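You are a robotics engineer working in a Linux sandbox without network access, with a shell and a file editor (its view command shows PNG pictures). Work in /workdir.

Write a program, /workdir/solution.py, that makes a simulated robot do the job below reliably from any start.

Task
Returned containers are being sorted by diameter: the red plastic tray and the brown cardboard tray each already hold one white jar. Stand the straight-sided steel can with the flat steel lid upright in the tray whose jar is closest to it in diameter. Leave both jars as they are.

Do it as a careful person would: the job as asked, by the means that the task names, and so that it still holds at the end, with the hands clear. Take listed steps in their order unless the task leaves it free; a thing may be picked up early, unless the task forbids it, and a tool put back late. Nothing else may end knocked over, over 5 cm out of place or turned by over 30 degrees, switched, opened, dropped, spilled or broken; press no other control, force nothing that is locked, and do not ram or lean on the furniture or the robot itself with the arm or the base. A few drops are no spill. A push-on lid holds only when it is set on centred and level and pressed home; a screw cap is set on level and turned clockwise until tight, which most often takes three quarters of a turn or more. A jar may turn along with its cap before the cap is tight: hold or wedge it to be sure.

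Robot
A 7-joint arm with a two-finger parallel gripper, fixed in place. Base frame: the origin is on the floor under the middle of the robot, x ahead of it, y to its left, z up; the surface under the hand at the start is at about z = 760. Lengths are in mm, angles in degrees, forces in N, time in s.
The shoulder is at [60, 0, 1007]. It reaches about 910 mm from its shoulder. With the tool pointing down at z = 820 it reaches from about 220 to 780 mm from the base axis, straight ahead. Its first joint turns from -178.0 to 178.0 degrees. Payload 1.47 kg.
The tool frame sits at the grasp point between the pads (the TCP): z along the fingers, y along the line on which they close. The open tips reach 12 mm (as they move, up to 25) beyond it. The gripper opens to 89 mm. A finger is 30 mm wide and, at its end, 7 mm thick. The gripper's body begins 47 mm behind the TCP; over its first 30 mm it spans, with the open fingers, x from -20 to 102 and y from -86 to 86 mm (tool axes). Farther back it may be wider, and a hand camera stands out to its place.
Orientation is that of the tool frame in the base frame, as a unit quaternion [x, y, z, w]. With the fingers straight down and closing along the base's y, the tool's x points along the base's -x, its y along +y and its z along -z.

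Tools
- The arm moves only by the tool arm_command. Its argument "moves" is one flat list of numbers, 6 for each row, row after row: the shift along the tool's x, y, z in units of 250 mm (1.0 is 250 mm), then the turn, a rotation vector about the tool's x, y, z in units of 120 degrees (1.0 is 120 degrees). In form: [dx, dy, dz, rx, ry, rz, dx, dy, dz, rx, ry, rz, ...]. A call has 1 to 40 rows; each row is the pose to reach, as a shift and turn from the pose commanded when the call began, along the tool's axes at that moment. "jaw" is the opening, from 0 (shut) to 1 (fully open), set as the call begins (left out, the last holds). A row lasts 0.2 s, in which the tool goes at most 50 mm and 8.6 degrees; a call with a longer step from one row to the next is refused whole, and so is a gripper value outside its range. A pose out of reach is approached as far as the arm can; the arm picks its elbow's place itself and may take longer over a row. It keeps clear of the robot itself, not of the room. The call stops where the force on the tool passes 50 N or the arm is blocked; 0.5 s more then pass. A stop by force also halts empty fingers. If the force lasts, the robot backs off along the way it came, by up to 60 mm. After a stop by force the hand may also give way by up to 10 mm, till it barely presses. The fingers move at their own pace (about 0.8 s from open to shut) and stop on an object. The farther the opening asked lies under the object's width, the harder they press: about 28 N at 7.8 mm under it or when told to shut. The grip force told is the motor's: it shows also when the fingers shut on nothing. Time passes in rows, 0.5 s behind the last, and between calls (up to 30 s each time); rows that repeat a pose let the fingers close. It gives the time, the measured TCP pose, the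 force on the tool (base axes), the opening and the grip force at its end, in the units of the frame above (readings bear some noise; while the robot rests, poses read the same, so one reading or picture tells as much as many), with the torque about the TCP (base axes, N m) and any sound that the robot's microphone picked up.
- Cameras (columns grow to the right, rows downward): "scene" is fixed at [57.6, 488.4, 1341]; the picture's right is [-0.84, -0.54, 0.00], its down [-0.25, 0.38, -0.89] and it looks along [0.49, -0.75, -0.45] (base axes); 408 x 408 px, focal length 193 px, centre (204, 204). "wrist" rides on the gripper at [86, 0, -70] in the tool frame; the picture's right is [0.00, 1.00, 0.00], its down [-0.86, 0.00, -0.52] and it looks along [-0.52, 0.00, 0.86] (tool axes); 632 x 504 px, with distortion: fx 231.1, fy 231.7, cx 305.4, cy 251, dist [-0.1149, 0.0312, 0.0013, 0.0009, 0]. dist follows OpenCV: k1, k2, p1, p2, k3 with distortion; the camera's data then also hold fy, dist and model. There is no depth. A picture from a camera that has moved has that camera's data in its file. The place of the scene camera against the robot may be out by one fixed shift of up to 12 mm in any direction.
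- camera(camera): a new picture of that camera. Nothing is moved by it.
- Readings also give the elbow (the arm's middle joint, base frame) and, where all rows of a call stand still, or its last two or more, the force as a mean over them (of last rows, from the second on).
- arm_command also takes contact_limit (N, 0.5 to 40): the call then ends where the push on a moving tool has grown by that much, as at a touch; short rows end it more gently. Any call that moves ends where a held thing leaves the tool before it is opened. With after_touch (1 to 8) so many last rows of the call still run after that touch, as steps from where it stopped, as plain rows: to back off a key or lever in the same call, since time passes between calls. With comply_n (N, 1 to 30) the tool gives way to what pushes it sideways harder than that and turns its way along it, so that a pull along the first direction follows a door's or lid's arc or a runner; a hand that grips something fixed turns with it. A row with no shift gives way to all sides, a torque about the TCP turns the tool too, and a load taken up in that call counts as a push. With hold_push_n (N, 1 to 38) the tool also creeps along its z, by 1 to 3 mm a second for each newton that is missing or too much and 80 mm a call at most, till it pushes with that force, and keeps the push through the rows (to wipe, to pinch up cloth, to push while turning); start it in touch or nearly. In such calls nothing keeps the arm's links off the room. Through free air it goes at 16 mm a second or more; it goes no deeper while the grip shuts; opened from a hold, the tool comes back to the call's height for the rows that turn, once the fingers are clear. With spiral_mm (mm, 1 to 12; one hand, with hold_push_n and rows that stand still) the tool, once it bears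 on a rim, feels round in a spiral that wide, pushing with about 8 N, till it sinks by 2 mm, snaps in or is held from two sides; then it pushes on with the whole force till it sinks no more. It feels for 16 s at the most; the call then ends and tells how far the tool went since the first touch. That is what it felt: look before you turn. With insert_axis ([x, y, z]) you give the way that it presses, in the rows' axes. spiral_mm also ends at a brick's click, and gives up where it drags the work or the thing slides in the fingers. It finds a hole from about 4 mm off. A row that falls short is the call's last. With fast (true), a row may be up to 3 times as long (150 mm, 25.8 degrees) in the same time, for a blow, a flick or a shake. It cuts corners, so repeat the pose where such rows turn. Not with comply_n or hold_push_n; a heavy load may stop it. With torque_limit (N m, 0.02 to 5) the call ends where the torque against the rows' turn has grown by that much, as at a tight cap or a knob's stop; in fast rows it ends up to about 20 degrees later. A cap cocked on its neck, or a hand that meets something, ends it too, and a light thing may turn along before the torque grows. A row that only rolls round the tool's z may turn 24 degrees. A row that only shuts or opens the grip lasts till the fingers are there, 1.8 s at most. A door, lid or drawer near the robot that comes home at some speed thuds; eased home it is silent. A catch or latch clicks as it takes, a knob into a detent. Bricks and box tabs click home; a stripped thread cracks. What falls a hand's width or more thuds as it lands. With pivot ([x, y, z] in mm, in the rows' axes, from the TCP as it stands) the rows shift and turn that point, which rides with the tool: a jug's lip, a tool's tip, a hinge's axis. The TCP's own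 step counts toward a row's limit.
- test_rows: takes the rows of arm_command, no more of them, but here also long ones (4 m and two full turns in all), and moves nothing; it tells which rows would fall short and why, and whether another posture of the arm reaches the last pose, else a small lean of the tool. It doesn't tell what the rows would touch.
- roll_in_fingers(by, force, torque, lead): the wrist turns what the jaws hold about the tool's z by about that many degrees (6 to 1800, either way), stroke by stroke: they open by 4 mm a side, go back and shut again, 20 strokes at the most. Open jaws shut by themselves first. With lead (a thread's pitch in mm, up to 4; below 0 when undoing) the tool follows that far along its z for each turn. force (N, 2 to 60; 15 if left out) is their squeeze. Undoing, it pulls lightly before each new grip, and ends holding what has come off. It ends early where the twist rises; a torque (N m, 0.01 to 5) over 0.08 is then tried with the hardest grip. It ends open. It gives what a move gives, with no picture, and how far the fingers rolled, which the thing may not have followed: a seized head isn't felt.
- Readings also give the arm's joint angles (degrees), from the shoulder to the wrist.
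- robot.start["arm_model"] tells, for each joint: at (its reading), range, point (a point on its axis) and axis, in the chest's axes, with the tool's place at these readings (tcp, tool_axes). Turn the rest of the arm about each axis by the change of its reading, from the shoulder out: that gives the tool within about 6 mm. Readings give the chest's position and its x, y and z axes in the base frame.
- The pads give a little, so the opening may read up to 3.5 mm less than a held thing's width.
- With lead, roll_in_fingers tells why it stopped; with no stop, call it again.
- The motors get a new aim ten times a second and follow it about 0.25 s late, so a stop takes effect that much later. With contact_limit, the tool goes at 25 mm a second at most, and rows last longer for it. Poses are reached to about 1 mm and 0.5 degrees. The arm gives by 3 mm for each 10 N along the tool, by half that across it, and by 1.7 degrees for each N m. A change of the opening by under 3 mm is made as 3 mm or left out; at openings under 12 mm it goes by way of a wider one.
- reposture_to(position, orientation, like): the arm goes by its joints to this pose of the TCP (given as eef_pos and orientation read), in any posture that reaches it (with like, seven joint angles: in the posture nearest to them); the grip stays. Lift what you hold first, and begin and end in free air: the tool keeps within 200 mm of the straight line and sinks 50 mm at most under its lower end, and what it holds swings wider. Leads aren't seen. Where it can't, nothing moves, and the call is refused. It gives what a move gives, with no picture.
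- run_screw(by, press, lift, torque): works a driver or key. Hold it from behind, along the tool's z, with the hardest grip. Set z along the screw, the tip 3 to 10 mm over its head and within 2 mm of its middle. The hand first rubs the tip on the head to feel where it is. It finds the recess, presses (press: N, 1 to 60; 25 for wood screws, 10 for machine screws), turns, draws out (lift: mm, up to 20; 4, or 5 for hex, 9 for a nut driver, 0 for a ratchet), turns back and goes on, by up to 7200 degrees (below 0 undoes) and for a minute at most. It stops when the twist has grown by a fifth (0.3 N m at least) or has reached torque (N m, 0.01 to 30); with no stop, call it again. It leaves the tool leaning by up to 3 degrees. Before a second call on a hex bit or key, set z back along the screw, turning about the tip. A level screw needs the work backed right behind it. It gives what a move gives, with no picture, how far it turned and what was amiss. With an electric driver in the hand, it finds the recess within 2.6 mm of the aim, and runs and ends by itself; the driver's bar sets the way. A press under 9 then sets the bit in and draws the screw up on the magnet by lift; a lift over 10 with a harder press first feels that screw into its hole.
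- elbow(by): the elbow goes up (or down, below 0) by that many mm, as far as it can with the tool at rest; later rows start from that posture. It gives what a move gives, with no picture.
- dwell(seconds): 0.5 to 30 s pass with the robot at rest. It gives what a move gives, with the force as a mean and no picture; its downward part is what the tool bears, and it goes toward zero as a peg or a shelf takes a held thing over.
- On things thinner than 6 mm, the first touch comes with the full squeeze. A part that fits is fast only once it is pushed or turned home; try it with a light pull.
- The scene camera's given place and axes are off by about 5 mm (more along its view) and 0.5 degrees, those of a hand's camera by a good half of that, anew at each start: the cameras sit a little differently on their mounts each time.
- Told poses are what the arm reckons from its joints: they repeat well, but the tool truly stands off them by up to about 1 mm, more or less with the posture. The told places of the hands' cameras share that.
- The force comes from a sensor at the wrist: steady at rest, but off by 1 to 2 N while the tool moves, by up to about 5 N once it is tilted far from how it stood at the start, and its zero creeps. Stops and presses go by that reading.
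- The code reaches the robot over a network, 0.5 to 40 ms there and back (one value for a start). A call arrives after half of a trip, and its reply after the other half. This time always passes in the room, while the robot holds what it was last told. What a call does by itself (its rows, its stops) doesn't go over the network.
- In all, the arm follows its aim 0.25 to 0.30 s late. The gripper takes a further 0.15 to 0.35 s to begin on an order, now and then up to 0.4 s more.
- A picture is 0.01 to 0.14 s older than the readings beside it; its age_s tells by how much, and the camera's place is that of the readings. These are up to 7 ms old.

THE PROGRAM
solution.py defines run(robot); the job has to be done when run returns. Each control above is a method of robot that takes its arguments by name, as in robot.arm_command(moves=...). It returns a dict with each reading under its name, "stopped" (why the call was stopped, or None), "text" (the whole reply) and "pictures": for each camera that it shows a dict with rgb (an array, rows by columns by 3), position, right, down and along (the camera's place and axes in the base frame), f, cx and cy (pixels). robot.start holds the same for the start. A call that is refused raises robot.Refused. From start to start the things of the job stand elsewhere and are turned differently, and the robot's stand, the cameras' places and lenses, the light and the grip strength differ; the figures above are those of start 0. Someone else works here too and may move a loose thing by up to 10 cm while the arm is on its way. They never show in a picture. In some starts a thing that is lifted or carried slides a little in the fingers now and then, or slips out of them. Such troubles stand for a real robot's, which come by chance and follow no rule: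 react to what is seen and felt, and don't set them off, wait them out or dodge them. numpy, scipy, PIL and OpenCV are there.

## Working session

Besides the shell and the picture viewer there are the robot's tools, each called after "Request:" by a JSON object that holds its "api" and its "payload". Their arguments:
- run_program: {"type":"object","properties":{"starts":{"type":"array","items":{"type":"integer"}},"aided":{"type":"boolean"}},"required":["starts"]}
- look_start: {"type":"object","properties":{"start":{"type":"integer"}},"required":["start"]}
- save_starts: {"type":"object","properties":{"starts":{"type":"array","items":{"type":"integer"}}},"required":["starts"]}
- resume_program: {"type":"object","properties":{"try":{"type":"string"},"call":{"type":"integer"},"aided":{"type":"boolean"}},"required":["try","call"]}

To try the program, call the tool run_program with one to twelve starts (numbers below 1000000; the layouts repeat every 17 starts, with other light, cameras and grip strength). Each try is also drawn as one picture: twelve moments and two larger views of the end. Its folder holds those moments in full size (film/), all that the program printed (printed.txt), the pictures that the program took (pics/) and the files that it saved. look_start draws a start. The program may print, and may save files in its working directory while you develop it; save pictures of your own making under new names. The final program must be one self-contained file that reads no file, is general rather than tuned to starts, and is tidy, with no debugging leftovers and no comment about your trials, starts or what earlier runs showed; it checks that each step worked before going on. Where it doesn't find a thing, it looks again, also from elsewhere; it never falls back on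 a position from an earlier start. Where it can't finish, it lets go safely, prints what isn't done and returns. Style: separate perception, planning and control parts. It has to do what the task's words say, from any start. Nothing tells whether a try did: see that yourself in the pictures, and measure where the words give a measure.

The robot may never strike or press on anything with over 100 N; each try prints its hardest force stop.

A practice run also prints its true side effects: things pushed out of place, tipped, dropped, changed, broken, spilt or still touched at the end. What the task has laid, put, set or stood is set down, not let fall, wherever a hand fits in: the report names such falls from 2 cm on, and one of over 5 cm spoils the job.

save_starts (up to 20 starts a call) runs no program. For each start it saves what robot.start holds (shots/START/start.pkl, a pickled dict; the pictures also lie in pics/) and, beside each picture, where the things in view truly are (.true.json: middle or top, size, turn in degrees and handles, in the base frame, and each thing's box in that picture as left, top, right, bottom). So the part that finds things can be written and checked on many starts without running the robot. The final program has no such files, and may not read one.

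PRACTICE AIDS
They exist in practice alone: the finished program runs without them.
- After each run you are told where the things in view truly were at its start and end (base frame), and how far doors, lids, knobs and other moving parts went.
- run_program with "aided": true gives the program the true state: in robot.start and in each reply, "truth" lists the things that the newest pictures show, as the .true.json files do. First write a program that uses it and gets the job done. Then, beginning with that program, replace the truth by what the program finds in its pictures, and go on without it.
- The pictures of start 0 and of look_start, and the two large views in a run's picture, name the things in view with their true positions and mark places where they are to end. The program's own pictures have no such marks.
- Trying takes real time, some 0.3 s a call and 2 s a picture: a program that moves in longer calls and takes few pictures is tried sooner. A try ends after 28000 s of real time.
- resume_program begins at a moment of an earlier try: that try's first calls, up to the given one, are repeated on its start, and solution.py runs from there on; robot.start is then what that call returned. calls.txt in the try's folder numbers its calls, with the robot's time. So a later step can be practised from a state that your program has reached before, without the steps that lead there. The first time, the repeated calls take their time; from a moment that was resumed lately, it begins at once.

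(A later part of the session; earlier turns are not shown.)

Request:
{"api": "run_program", "payload": {"starts": [201,202,203,204,205,206,207,208,209,210,211,212]}}

```text
start 201: the program ran to its end; ended at 99 s after 49 calls; force stops 0; side effects: none; picture: runs/008_start201/film.png
truly, at the start (base frame, mm): spare wash pot middle [270.0, -46.0, 815.0], turned -62.0 degrees; webbing bundle middle [579.0, -230.0, 864.0], turned 92.0 degrees; jar lid middle [340.0, -250.0, 853.0], turned 90.0 degrees; webbing bundle middle [579.0, -230.0, 784.0], turned 90.0 degrees; trim jar middle [340.0, -250.0, 810.0], turned 90.0 degrees; webbing bundle middle [690.0, -230.0, 864.0], turned 91.0 degrees; reject tray middle [340.0, -250.0, 790.0], turned 90.0 degrees; webbing bundle middle [690.0, -230.0, 824.0], turned -179.0 degrees; webbing bundle middle [690.0, -303.0, 824.0], turned 178.0 degrees; webbing bundle middle [690.0, -157.0, 824.0], turned 179.0 degrees; sample crate middle [690.0, -230.0, 822.0], turned 90.0 degrees; webbing bundle middle [690.0, -230.0, 784.0], turned 92.0 degrees; pot lid middle [270.0, -46.0, 866.0], turned -62.0 degrees; webbing bundle middle [549.0, -535.0, 864.0], turned 88.0 degrees; webbing bundle middle [660.0, -465.0, 824.0], turned 179.0 degrees; webbing bundle middle [801.0, -230.0, 864.0], turned 89.0 degrees
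truly, at the end (base frame, mm): spare wash pot middle [704.0, 17.0, 819.0], turned 72.0 degrees; card tray top [750.0, 15.0, 764.0], turned 90.0 degrees; pot lid middle [704.0, 17.0, 870.0], turned 72.0 degrees; jar lid middle [820.0, 20.0, 873.0], turned 90.0 degrees; card tray middle [750.0, 15.0, 810.0], turned 90.0 degrees; reagent jar middle [820.0, 20.0, 820.0], turned 90.0 degrees; taped weight middle [690.0, 300.0, 836.0], turned 144.0 degrees; webbing bundle middle [690.0, -157.0, 824.0], turned 179.0 degrees; webbing bundle middle [690.0, -230.0, 864.0], turned 91.0 degrees; webbing bundle middle [579.0, -230.0, 864.0], turned 92.0 degrees; webbing bundle middle [690.0, -230.0, 824.0], turned -179.0 degrees; webbing bundle middle [801.0, -230.0, 864.0], turned 89.0 degrees; glass sheet middle [690.0, 340.0, 764.0], turned 92.0 degrees; sample crate middle [690.0, -230.0, 822.0], turned 90.0 degrees; webbing bundle middle [690.0, -303.0, 824.0], turned 178.0 degrees; taped weight middle [350.0, 330.0, 844.0], turned 143.0 degrees
Done: the can (73 mm) stands in the cardboard tray; jars: 92 mm in the red tray, 73 mm in the cardboard tray.

start 202: the program ran to its end; ended at 88 s after 46 calls; force stops 0; side effects: none; picture: runs/008_start202/film.png
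truly, at the start (base frame, mm): spare wash pot middle [375.0, 75.0, 815.0], turned -42.0 degrees; card tray top [649.0, 51.0, 764.0], turned 98.0 degrees; pot lid middle [375.0, 75.0, 866.0], turned -42.0 degrees; taped weight middle [350.0, 330.0, 844.0], turned 143.0 degrees; card tray middle [649.0, 51.0, 810.0], turned 98.0 degrees; jar lid middle [718.0, 65.0, 873.0], turned 98.0 degrees; glass sheet middle [350.0, 378.0, 772.0], turned 92.0 degrees; glass sheet middle [350.0, 370.0, 764.0], turned 92.0 degrees; jar lid middle [340.0, -250.0, 853.0], turned 90.0 degrees; reagent jar middle [718.0, 65.0, 820.0], turned 98.0 degrees; webbing bundle middle [579.0, -230.0, 864.0], turned 92.0 degrees; trim jar middle [340.0, -250.0, 810.0], turned 90.0 degrees; taped weight middle [690.0, 300.0, 836.0], turned 144.0 degrees
truly, at the end (base frame, mm): spare wash pot middle [601.0, 47.0, 819.0], turned -49.0 degrees; card tray top [649.0, 51.0, 764.0], turned 98.0 degrees; pot lid middle [601.0, 47.0, 870.0], turned -49.0 degrees; jar lid middle [718.0, 65.0, 873.0], turned 98.0 degrees; card tray middle [649.0, 51.0, 810.0], turned 98.0 degrees; reagent jar middle [718.0, 65.0, 820.0], turned 98.0 degrees; taped weight middle [690.0, 300.0, 836.0], turned 144.0 degrees; webbing bundle middle [690.0, -157.0, 824.0], turned 179.0 degrees; taped weight middle [350.0, 330.0, 844.0], turned 143.0 degrees; webbing bundle middle [579.0, -230.0, 864.0], turned 92.0 degrees; glass sheet middle [690.0, 340.0, 764.0], turned 92.0 degrees; webbing bundle middle [690.0, -230.0, 864.0], turned 91.0 degrees; webbing bundle middle [690.0, -230.0, 824.0], turned -179.0 degrees; sample crate middle [690.0, -230.0, 822.0], turned 90.0 degrees; glass sheet middle [350.0, 370.0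, 764.0], turned 92.0 degrees; glass sheet middle [350.0, 378.0, 772.0], turned 92.0 degrees
Done: the can (74 mm) stands in the cardboard tray; jars: 92 mm in the red tray, 73 mm in the cardboard tray.

start 203: the program ran to its end; ended at 80 s after 47 calls; force stops 0; side effects: none; picture: runs/008_start203/film.png
truly, at the start (base frame, mm): spare wash pot middle [508.0, 53.0, 815.0], turned 175.0 degrees; card tray top [750.0, 15.0, 764.0], turned 90.0 degrees; taped weight middle [350.0, 330.0, 844.0], turned 143.0 degrees; glass sheet middle [350.0, 378.0, 772.0], turned 92.0 degrees; glass sheet middle [350.0, 370.0, 764.0], turned 92.0 degrees; pot lid middle [508.0, 53.0, 866.0], turned 175.0 degrees; taped weight middle [690.0, 300.0, 836.0], turned 144.0 degrees; glass sheet middle [690.0, 340.0, 764.0], turned 92.0 degrees
truly, at the end (base frame, mm): spare wash pot middle [703.0, 15.0, 819.0], turned 170.0 degrees; card tray top [750.0, 15.0, 764.0], turned 90.0 degrees; pot lid middle [703.0, 15.0, 870.0], turned 170.0 degrees; jar lid middle [820.0, 20.0, 873.0], turned 90.0 degrees; card tray middle [750.0, 15.0, 810.0], turned 90.0 degrees; reagent jar middle [820.0, 20.0, 820.0], turned 90.0 degrees; webbing bundle middle [690.0, -157.0, 824.0], turned 179.0 degrees; taped weight middle [690.0, 300.0, 836.0], turned 144.0 degrees; webbing bundle middle [690.0, -230.0, 864.0], turned 91.0 degrees; webbing bundle middle [579.0, -230.0, 864.0], turned 92.0 degrees; webbing bundle middle [690.0, -230.0, 824.0], turned -179.0 degrees; webbing bundle middle [801.0, -230.0, 864.0], turned 89.0 degrees; sample crate middle [690.0, -230.0, 822.0], turned 90.0 degrees; glass sheet middle [690.0, 340.0, 764.0], turned 92.0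 degrees; webbing bundle middle [690.0, -303.0, 824.0], turned 178.0 degrees; taped weight middle [350.0, 330.0, 844.0], turned 143.0 degrees
Done: the can (73 mm) stands in the cardboard tray; jars: 92 mm in the red tray, 73 mm in the cardboard tray.

start 204: the program ran to its end; ended at 80 s after 47 calls; force stops 0; side effects: none; picture: runs/008_start204/film.png
truly, at the start (base frame, mm): spare wash pot middle [490.0, 174.0, 815.0], turned 133.0 degrees; card tray top [746.0, 102.0, 764.0], turned 86.0 degrees; pot lid middle [490.0, 174.0, 866.0], turned 133.0 degrees; webbing bundle middle [579.0, -180.0, 864.0], turned 92.0 degrees; jar lid middle [340.0, -200.0, 853.0], turned 90.0 degrees; trim jar middle [340.0, -200.0, 810.0], turned 90.0 degrees; webbing bundle middle [579.0, -180.0, 784.0], turned 90.0 degrees; reject tray middle [340.0, -200.0, 790.0], turned 90.0 degrees; webbing bundle middle [690.0, -107.0, 824.0], turned 179.0 degrees; webbing bundle middle [690.0, -180.0, 864.0], turned 91.0 degrees; webbing bundle middle [690.0, -180.0, 824.0], turned -179.0 degrees; sample crate middle [690.0, -180.0, 822.0], turned 90.0 degrees; webbing bundle middle [690.0, -180.0, 784.0], turned 92.0 degrees; card tray middle [746.0, 102.0, 810.0], turned 86.0 degrees; webbing bundle middle [690.0, -253.0, 824.0], turned 178.0 degrees; jar lid middle [816.0, 103.0, 873.0], turned 86.0 degrees
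truly, at the end (base frame, mm): spare wash pot middle [697.0, 104.0, 819.0], turned 121.0 degrees; card tray top [746.0, 102.0, 764.0], turned 86.0 degrees; pot lid middle [697.0, 104.0, 870.0], turned 121.0 degrees; jar lid middle [816.0, 103.0, 873.0], turned 86.0 degrees; card tray middle [746.0, 102.0, 810.0], turned 86.0 degrees; reagent jar middle [816.0, 103.0, 820.0], turned 86.0 degrees; taped weight middle [690.0, 350.0, 836.0], turned 144.0 degrees; webbing bundle middle [690.0, -107.0, 824.0], turned 179.0 degrees; glass sheet middle [690.0, 390.0, 764.0], turned 92.0 degrees; webbing bundle middle [690.0, -180.0, 864.0], turned 91.0 degrees; webbing bundle middle [579.0, -180.0, 864.0], turned 92.0 degrees; webbing bundle middle [690.0, -180.0, 824.0], turned -179.0 degrees; webbing bundle middle [801.0, -180.0, 864.0], turned 89.0 degrees; sample crate middle [690.0, -180.0, 822.0], turned 90.0 degrees; webbing bundle middle [579.0, -180.0, 784.0], turned 90.0 degrees; taped weight middle [350.0, 380.0, 844.0], turned 143.0 degrees
Done: the can (72 mm) stands in the cardboard tray; jars: 91 mm in the red tray, 73 mm in the cardboard tray.

start 205: the program ran to its end; ended at 83 s after 48 calls; force stops 0; side effects: none; picture: runs/008_start205/film.png
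truly, at the start (base frame, mm): spare wash pot middle [430.0, 49.0, 815.0], turned 96.0 degrees; card tray top [800.0, 15.0, 764.0], turned 90.0 degrees; pot lid middle [430.0, 49.0, 866.0], turned 96.0 degrees; taped weight middle [400.0, 330.0, 844.0], turned 143.0 degrees; glass sheet middle [400.0, 378.0, 772.0], turned 92.0 degrees; glass sheet middle [400.0, 370.0, 764.0], turned 92.0 degrees; taped weight middle [740.0, 300.0, 836.0], turned 144.0 degrees; jar lid middle [390.0, -250.0, 853.0], turned 90.0 degrees; webbing bundle middle [629.0, -230.0, 864.0], turned 92.0 degrees; card tray middle [800.0, 15.0, 810.0], turned 90.0 degrees; trim jar middle [390.0, -250.0, 810.0], turned 90.0 degrees
truly, at the end (base frame, mm): spare wash pot middle [753.0, 14.0, 819.0], turned 90.0 degrees; card tray top [800.0, 15.0, 764.0], turned 90.0 degrees; pot lid middle [753.0, 14.0, 870.0], turned 90.0 degrees; jar lid middle [870.0, 20.0, 873.0], turned 90.0 degrees; card tray middle [800.0, 15.0, 810.0], turned 90.0 degrees; reagent jar middle [870.0, 20.0, 820.0], turned 90.0 degrees; webbing bundle middle [740.0, -157.0, 824.0], turned 179.0 degrees; taped weight middle [740.0, 300.0, 836.0], turned 144.0 degrees; webbing bundle middle [740.0, -230.0, 864.0], turned 91.0 degrees; webbing bundle middle [629.0, -230.0, 864.0], turned 92.0 degrees; webbing bundle middle [740.0, -230.0, 824.0], turned -179.0 degrees; webbing bundle middle [851.0, -230.0, 864.0], turned 89.0 degrees; sample crate middle [740.0, -230.0, 822.0], turned 90.0 degrees; glass sheet middle [740.0, 340.0, 764.0], turned 92.0 degrees; webbing bundle middle [740.0, -303.0, 824.0], turned 178.0 degrees; taped weight middle [400.0, 330.0, 844.0], turned 143.0 degrees
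Done: the can (72 mm) stands in the cardboard tray; jars: 92 mm in the red tray, 72 mm in the cardboard tray.

start 206: the program ran to its end; ended at 84 s after 48 calls; force stops 0; side effects: none; picture: runs/008_start206/film.png
truly, at the start (base frame, mm): spare wash pot middle [378.0, 152.0, 815.0], turned 127.0 degrees; card tray top [750.0, 65.0, 764.0], turned 90.0 degrees; webbing bundle middle [579.0, -180.0, 864.0], turned 92.0 degrees; jar lid middle [340.0, -200.0, 853.0], turned 90.0 degrees; pot lid middle [378.0, 152.0, 866.0], turned 127.0 degrees; trim jar middle [340.0, -200.0, 810.0], turned 90.0 degrees; webbing bundle middle [579.0, -180.0, 784.0], turned 90.0 degrees; reject tray middle [340.0, -200.0, 790.0], turned 90.0 degrees; webbing bundle middle [690.0, -107.0, 824.0], turned 179.0 degrees; webbing bundle middle [690.0, -180.0, 864.0], turned 91.0 degrees; webbing bundle middle [690.0, -180.0, 824.0], turned -179.0 degrees; sample crate middle [690.0, -180.0, 822.0], turned 90.0 degrees; webbing bundle middle [690.0, -180.0, 784.0], turned 92.0 degrees; webbing bundle middle [690.0, -253.0, 824.0], turned 178.0 degrees; card tray middle [750.0, 65.0, 810.0], turned 90.0 degrees; webbing bundle middle [801.0, -180.0, 864.0], turned 89.0 degrees
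truly, at the end (base frame, mm): spare wash pot middle [705.0, 65.0, 819.0], turned 107.0 degrees; card tray top [750.0, 65.0, 764.0], turned 90.0 degrees; pot lid middle [705.0, 65.0, 870.0], turned 107.0 degrees; jar lid middle [820.0, 70.0, 873.0], turned 90.0 degrees; card tray middle [750.0, 65.0, 810.0], turned 90.0 degrees; reagent jar middle [820.0, 70.0, 820.0], turned 90.0 degrees; webbing bundle middle [690.0, -107.0, 824.0], turned 179.0 degrees; taped weight middle [690.0, 350.0, 836.0], turned 144.0 degrees; webbing bundle middle [690.0, -180.0, 864.0], turned 91.0 degrees; webbing bundle middle [579.0, -180.0, 864.0], turned 92.0 degrees; webbing bundle middle [690.0, -180.0, 824.0], turned -179.0 degrees; webbing bundle middle [801.0, -180.0, 864.0], turned 89.0 degrees; sample crate middle [690.0, -180.0, 822.0], turned 90.0 degrees; glass sheet middle [690.0, 390.0, 764.0], turned 92.0 degrees; webbing bundle middle [690.0, -253.0, 824.0], turned 178.0 degrees; taped weight middle [350.0, 380.0, 844.0], turned 143.0 degrees
Done: the can (73 mm) stands in the cardboard tray; jars: 92 mm in the red tray, 73 mm in the cardboard tray.

start 207: the program ran to its end; ended at 84 s after 47 calls; force stops 0; side effects: none; picture: runs/008_start207/film.png
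truly, at the start (base frame, mm): spare wash pot middle [329.0, 116.0, 815.0], turned -72.0 degrees; pot lid middle [329.0, 116.0, 866.0], turned -72.0 degrees; taped weight middle [400.0, 380.0, 844.0], turned 143.0 degrees; glass sheet middle [400.0, 428.0, 772.0], turned 92.0 degrees; glass sheet middle [400.0, 420.0, 764.0], turned 92.0 degrees; jar lid middle [768.0, 120.0, 873.0], turned -104.0 degrees; taped weight middle [740.0, 350.0, 836.0], turned 144.0 degrees; reagent jar middle [768.0, 120.0, 820.0], turned -104.0 degrees
truly, at the end (base frame, mm): spare wash pot middle [878.0, 102.0, 819.0], turned -157.0 degrees; card tray top [837.0, 108.0, 764.0], turned -104.0 degrees; jar lid middle [768.0, 120.0, 873.0], turned -104.0 degrees; pot lid middle [878.0, 102.0, 870.0], turned -157.0 degrees; reagent jar middle [768.0, 120.0, 820.0], turned -104.0 degrees; taped weight middle [740.0, 350.0, 836.0], turned 144.0 degrees; card tray middle [837.0, 108.0, 810.0], turned -104.0 degrees; glass sheet middle [740.0, 390.0, 764.0], turned 92.0 degrees; webbing bundle middle [740.0, -107.0, 824.0], turned 179.0 degrees; webbing bundle middle [851.0, -180.0, 864.0], turned 89.0 degrees; webbing bundle middle [740.0, -180.0, 864.0], turned 91.0 degrees; webbing bundle middle [740.0, -180.0, 824.0], turned -179.0 degrees
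Done: the can (72 mm) stands in the cardboard tray; jars: 91 mm in the red tray, 72 mm in the cardboard tray.

start 208: the program ran to its end; ended at 83 s after 46 calls; force stops 0; side effects: none; picture: runs/008_start208/film.png
truly, at the start (base frame, mm): spare wash pot middle [442.0, 156.0, 815.0], turned -4.0 degrees; card tray top [638.0, 105.0, 764.0], turned 83.0 degrees; jar lid middle [340.0, -200.0, 853.0], turned 90.0 degrees; trim jar middle [340.0, -200.0, 810.0], turned 90.0 degrees; webbing bundle middle [579.0, -180.0, 864.0], turned 92.0 degrees; reject tray middle [340.0, -200.0, 790.0], turned 90.0 degrees; pot lid middle [442.0, 156.0, 866.0], turned -4.0 degrees; webbing bundle middle [579.0, -180.0, 784.0], turned 90.0 degrees; webbing bundle middle [690.0, -180.0, 864.0], turned 91.0 degrees; webbing bundle middle [690.0, -107.0, 824.0], turned 179.0 degrees; webbing bundle middle [690.0, -180.0, 824.0], turned -179.0 degrees; sample crate middle [690.0, -180.0, 822.0], turned 90.0 degrees; jar lid middle [708.0, 102.0, 873.0], turned 83.0 degrees; card tray middle [638.0, 105.0, 810.0], turned 83.0 degrees; webbing bundle middle [690.0, -253.0, 824.0], turned 178.0 degrees; webbing bundle middle [690.0, -180.0, 784.0], turned 92.0 degrees
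truly, at the end (base frame, mm): spare wash pot middle [588.0, 111.0, 819.0], turned -35.0 degrees; card tray top [638.0, 105.0, 764.0], turned 83.0 degrees; pot lid middle [588.0, 111.0, 870.0], turned -35.0 degrees; jar lid middle [708.0, 102.0, 873.0], turned 83.0 degrees; card tray middle [638.0, 105.0, 810.0], turned 83.0 degrees; reagent jar middle [708.0, 102.0, 820.0], turned 83.0 degrees; taped weight middle [690.0, 350.0, 836.0], turned 144.0 degrees; taped weight middle [350.0, 380.0, 844.0], turned 143.0 degrees; webbing bundle middle [690.0, -107.0, 824.0], turned 179.0 degrees; webbing bundle middle [579.0, -180.0, 864.0], turned 92.0 degrees; glass sheet middle [690.0, 390.0, 764.0], turned 92.0 degrees; webbing bundle middle [690.0, -180.0, 864.0], turned 91.0 degrees; glass sheet middle [350.0, 428.0, 772.0], turned 92.0 degrees; glass sheet middle [350.0, 420.0, 764.0], turned 92.0 degrees; webbing bundle middle [690.0, -180.0, 824.0], turned -179.0 degrees; sample crate middle [690.0, -180.0, 822.0], turned 90.0 degrees
Done: the can (73 mm) stands in the cardboard tray; jars: 92 mm in the red tray, 74 mm in the cardboard tray.

start 209: the program ran to its end; ended at 87 s after 47 calls; force stops 0; side effects: none; picture: runs/008_start209/film.png
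truly, at the start (base frame, mm): spare wash pot middle [311.0, 127.0, 815.0], turned 170.0 degrees; card tray top [715.0, 106.0, 764.0], turned 98.0 degrees; pot lid middle [311.0, 127.0, 866.0], turned 170.0 degrees; webbing bundle middle [579.0, -180.0, 864.0], turned 92.0 degrees; jar lid middle [340.0, -200.0, 853.0], turned 90.0 degrees; webbing bundle middle [579.0, -180.0, 784.0], turned 90.0 degrees; webbing bundle middle [690.0, -107.0, 824.0], turned 179.0 degrees; trim jar middle [340.0, -200.0, 810.0], turned 90.0 degrees; webbing bundle middle [690.0, -180.0, 864.0], turned 91.0 degrees; reject tray middle [340.0, -200.0, 790.0], turned 90.0 degrees; webbing bundle middle [690.0, -180.0, 824.0], turned -179.0 degrees; card tray middle [715.0, 106.0, 810.0], turned 98.0 degrees; sample crate middle [690.0, -180.0, 822.0], turned 90.0 degrees; webbing bundle middle [690.0, -180.0, 784.0], turned 92.0 degrees; jar lid middle [784.0, 121.0, 873.0], turned 98.0 degrees; webbing bundle middle [690.0, -253.0, 824.0], turned 178.0 degrees
truly, at the end (base frame, mm): spare wash pot middle [672.0, 101.0, 819.0], turned 153.0 degrees; card tray top [715.0, 106.0, 764.0], turned 98.0 degrees; pot lid middle [672.0, 101.0, 870.0], turned 153.0 degrees; jar lid middle [784.0, 121.0, 873.0], turned 98.0 degrees; card tray middle [715.0, 106.0, 810.0], turned 98.0 degrees; reagent jar middle [784.0, 121.0, 820.0], turned 98.0 degrees; taped weight middle [690.0, 350.0, 836.0], turned 144.0 degrees; webbing bundle middle [690.0, -107.0, 824.0], turned 179.0 degrees; glass sheet middle [690.0, 390.0, 764.0], turned 92.0 degrees; webbing bundle middle [579.0, -180.0, 864.0], turned 92.0 degrees; webbing bundle middle [690.0, -180.0, 864.0], turned 91.0 degrees; webbing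 bundle middle [690.0, -180.0, 824.0], turned -179.0 degrees; taped weight middle [350.0, 380.0, 844.0], turned 143.0 degrees; sample crate middle [690.0, -180.0, 822.0], turned 90.0 degrees; webbing bundle middle [801.0, -180.0, 864.0], turned 89.0 degrees
Done: the can (73 mm) stands in the cardboard tray; jars: 91 mm in the red tray, 73 mm in the cardboard tray.

start 210: the program ran to its end; ended at 81 s after 48 calls; force stops 0; side effects: none; picture: runs/008_start210/film.png
truly, at the start (base frame, mm): spare wash pot middle [543.0, 71.0, 815.0], turned -98.0 degrees; card tray top [783.0, 130.0, 764.0], turned 87.0 degrees; pot lid middle [543.0, 71.0, 866.0], turned -98.0 degrees; jar lid middle [390.0, -200.0, 853.0], turned 90.0 degrees; webbing bundle middle [629.0, -180.0, 864.0], turned 92.0 degrees; trim jar middle [390.0, -200.0, 810.0], turned 90.0 degrees; reject tray middle [390.0, -200.0, 790.0], turned 90.0 degrees; webbing bundle middle [629.0, -180.0, 784.0], turned 90.0 degrees; webbing bundle middle [740.0, -107.0, 824.0], turned 179.0 degrees; webbing bundle middle [740.0, -180.0, 864.0], turned 91.0 degrees; webbing bundle middle [740.0, -180.0, 824.0], turned -179.0 degrees; sample crate middle [740.0, -180.0, 822.0], turned 90.0 degrees; webbing bundle middle [740.0, -180.0, 784.0], turned 92.0 degrees; webbing bundle middle [740.0, -253.0, 824.0], turned 178.0 degrees; card tray middle [783.0, 130.0, 810.0], turned 87.0 degrees; webbing bundle middle [851.0, -180.0, 864.0], turned 89.0 degrees
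truly, at the end (base frame, mm): spare wash pot middle [735.0, 133.0, 819.0], turned -95.0 degrees; card tray top [783.0, 130.0, 764.0], turned 87.0 degrees; pot lid middle [735.0, 133.0, 870.0], turned -95.0 degrees; jar lid middle [853.0, 132.0, 873.0], turned 87.0 degrees; card tray middle [783.0, 130.0, 810.0], turned 87.0 degrees; taped weight middle [740.0, 350.0, 836.0], turned 144.0 degrees; reagent jar middle [853.0, 132.0, 820.0], turned 87.0 degrees; glass sheet middle [740.0, 390.0, 764.0], turned 92.0 degrees; webbing bundle middle [740.0, -107.0, 824.0], turned 179.0 degrees; taped weight middle [400.0, 380.0, 844.0], turned 143.0 degrees; webbing bundle middle [629.0, -180.0, 864.0], turned 92.0 degrees; webbing bundle middle [740.0, -180.0, 864.0], turned 91.0 degrees; webbing bundle middle [740.0, -180.0, 824.0], turned -179.0 degrees; webbing bundle middle [851.0, -180.0, 864.0], turned 89.0 degrees; sample crate middle [740.0, -180.0, 822.0], turned 90.0 degrees
Done: the can (73 mm) stands in the cardboard tray; jars: 91 mm in the red tray, 73 mm in the cardboard tray.

start 211: the program ran to its end; ended at 79 s after 48 calls; force stops 0; side effects: none; picture: runs/008_start211/film.png
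truly, at the start (base frame, mm): spare wash pot middle [511.0, 103.0, 815.0], turned 75.0 degrees; card tray top [750.0, 65.0, 764.0], turned 90.0 degrees; taped weight middle [350.0, 380.0, 844.0], turned 143.0 degrees; glass sheet middle [350.0, 428.0, 772.0], turned 92.0 degrees; glass sheet middle [350.0, 420.0, 764.0], turned 92.0 degrees; pot lid middle [511.0, 103.0, 866.0], turned 75.0 degrees
truly, at the end (base frame, mm): spare wash pot middle [710.0, 65.0, 819.0], turned 67.0 degrees; card tray top [750.0, 65.0, 764.0], turned 90.0 degrees; pot lid middle [710.0, 65.0, 870.0], turned 67.0 degrees; jar lid middle [820.0, 70.0, 873.0], turned 90.0 degrees; card tray middle [750.0, 65.0, 810.0], turned 90.0 degrees; reagent jar middle [820.0, 70.0, 820.0], turned 90.0 degrees; webbing bundle middle [690.0, -107.0, 824.0], turned 179.0 degrees; taped weight middle [690.0, 350.0, 836.0], turned 144.0 degrees; webbing bundle middle [690.0, -180.0, 864.0], turned 91.0 degrees; webbing bundle middle [579.0, -180.0, 864.0], turned 92.0 degrees; webbing bundle middle [690.0, -180.0, 824.0], turned -179.0 degrees; webbing bundle middle [801.0, -180.0, 864.0], turned 89.0 degrees; sample crate middle [690.0, -180.0, 822.0], turned 90.0 degrees; glass sheet middle [690.0, 390.0, 764.0], turned 92.0 degrees; webbing bundle middle [690.0, -253.0, 824.0], turned 178.0 degrees
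Done: the can (73 mm) stands in the cardboard tray; jars: 92 mm in the red tray, 74 mm in the cardboard tray.

start 212: the program ran to its end; ended at 87 s after 48 calls; force stops 0; side effects: none; picture: runs/008_start212/film.png
truly, at the start (base frame, mm): spare wash pot middle [411.0, 79.0, 815.0], turned -51.0 degrees; card tray top [738.0, 179.0, 764.0], turned 92.0 degrees; webbing bundle middle [579.0, -130.0, 864.0], turned 92.0 degrees; jar lid middle [340.0, -150.0, 853.0], turned 90.0 degrees; pot lid middle [411.0, 79.0, 866.0], turned -51.0 degrees; trim jar middle [340.0, -150.0, 810.0], turned 90.0 degrees; webbing bundle middle [579.0, -130.0, 784.0], turned 90.0 degrees; webbing bundle middle [690.0, -130.0, 864.0], turned 91.0 degrees; reject tray middle [340.0, -150.0, 790.0], turned 90.0 degrees; webbing bundle middle [690.0, -57.0, 824.0], turned 179.0 degrees; webbing bundle middle [690.0, -130.0, 824.0], turned -179.0 degrees; sample crate middle [690.0, -130.0, 822.0], turned 90.0 degrees; webbing bundle middle [690.0, -203.0, 824.0], turned 178.0 degrees; webbing bundle middle [690.0, -130.0, 784.0], turned 92.0 degrees; webbing bundle middle [801.0, -130.0, 864.0], turned 89.0 degrees; webbing bundle middle [549.0, -435.0, 864.0], turned 88.0 degrees
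truly, at the end (base frame, mm): spare wash pot middle [698.0, 180.0, 819.0], turned -49.0 degrees; pot lid middle [698.0, 180.0, 870.0], turned -49.0 degrees; jar lid middle [808.0, 186.0, 873.0], turned 92.0 degrees; card tray middle [738.0, 179.0, 810.0], turned 92.0 degrees; reagent jar middle [808.0, 186.0, 820.0], turned 92.0 degrees; taped weight middle [690.0, 400.0, 836.0], turned 144.0 degrees; webbing bundle middle [690.0, -57.0, 824.0], turned 179.0 degrees; glass sheet middle [690.0, 440.0, 764.0], turned 92.0 degrees; webbing bundle middle [579.0, -130.0, 864.0], turned 92.0 degrees; webbing bundle middle [690.0, -130.0, 864.0], turned 91.0 degrees; taped weight middle [350.0, 430.0, 844.0], turned 143.0 degrees; webbing bundle middle [690.0, -130.0, 824.0], turned -179.0 degrees; webbing bundle middle [801.0, -130.0, 864.0], turned 89.0 degrees; sample crate middle [690.0, -130.0, 822.0], turned 90.0 degrees
Done: the can (74 mm) stands in the cardboard tray; jars: 91 mm in the red tray, 73 mm in the cardboard tray.
```

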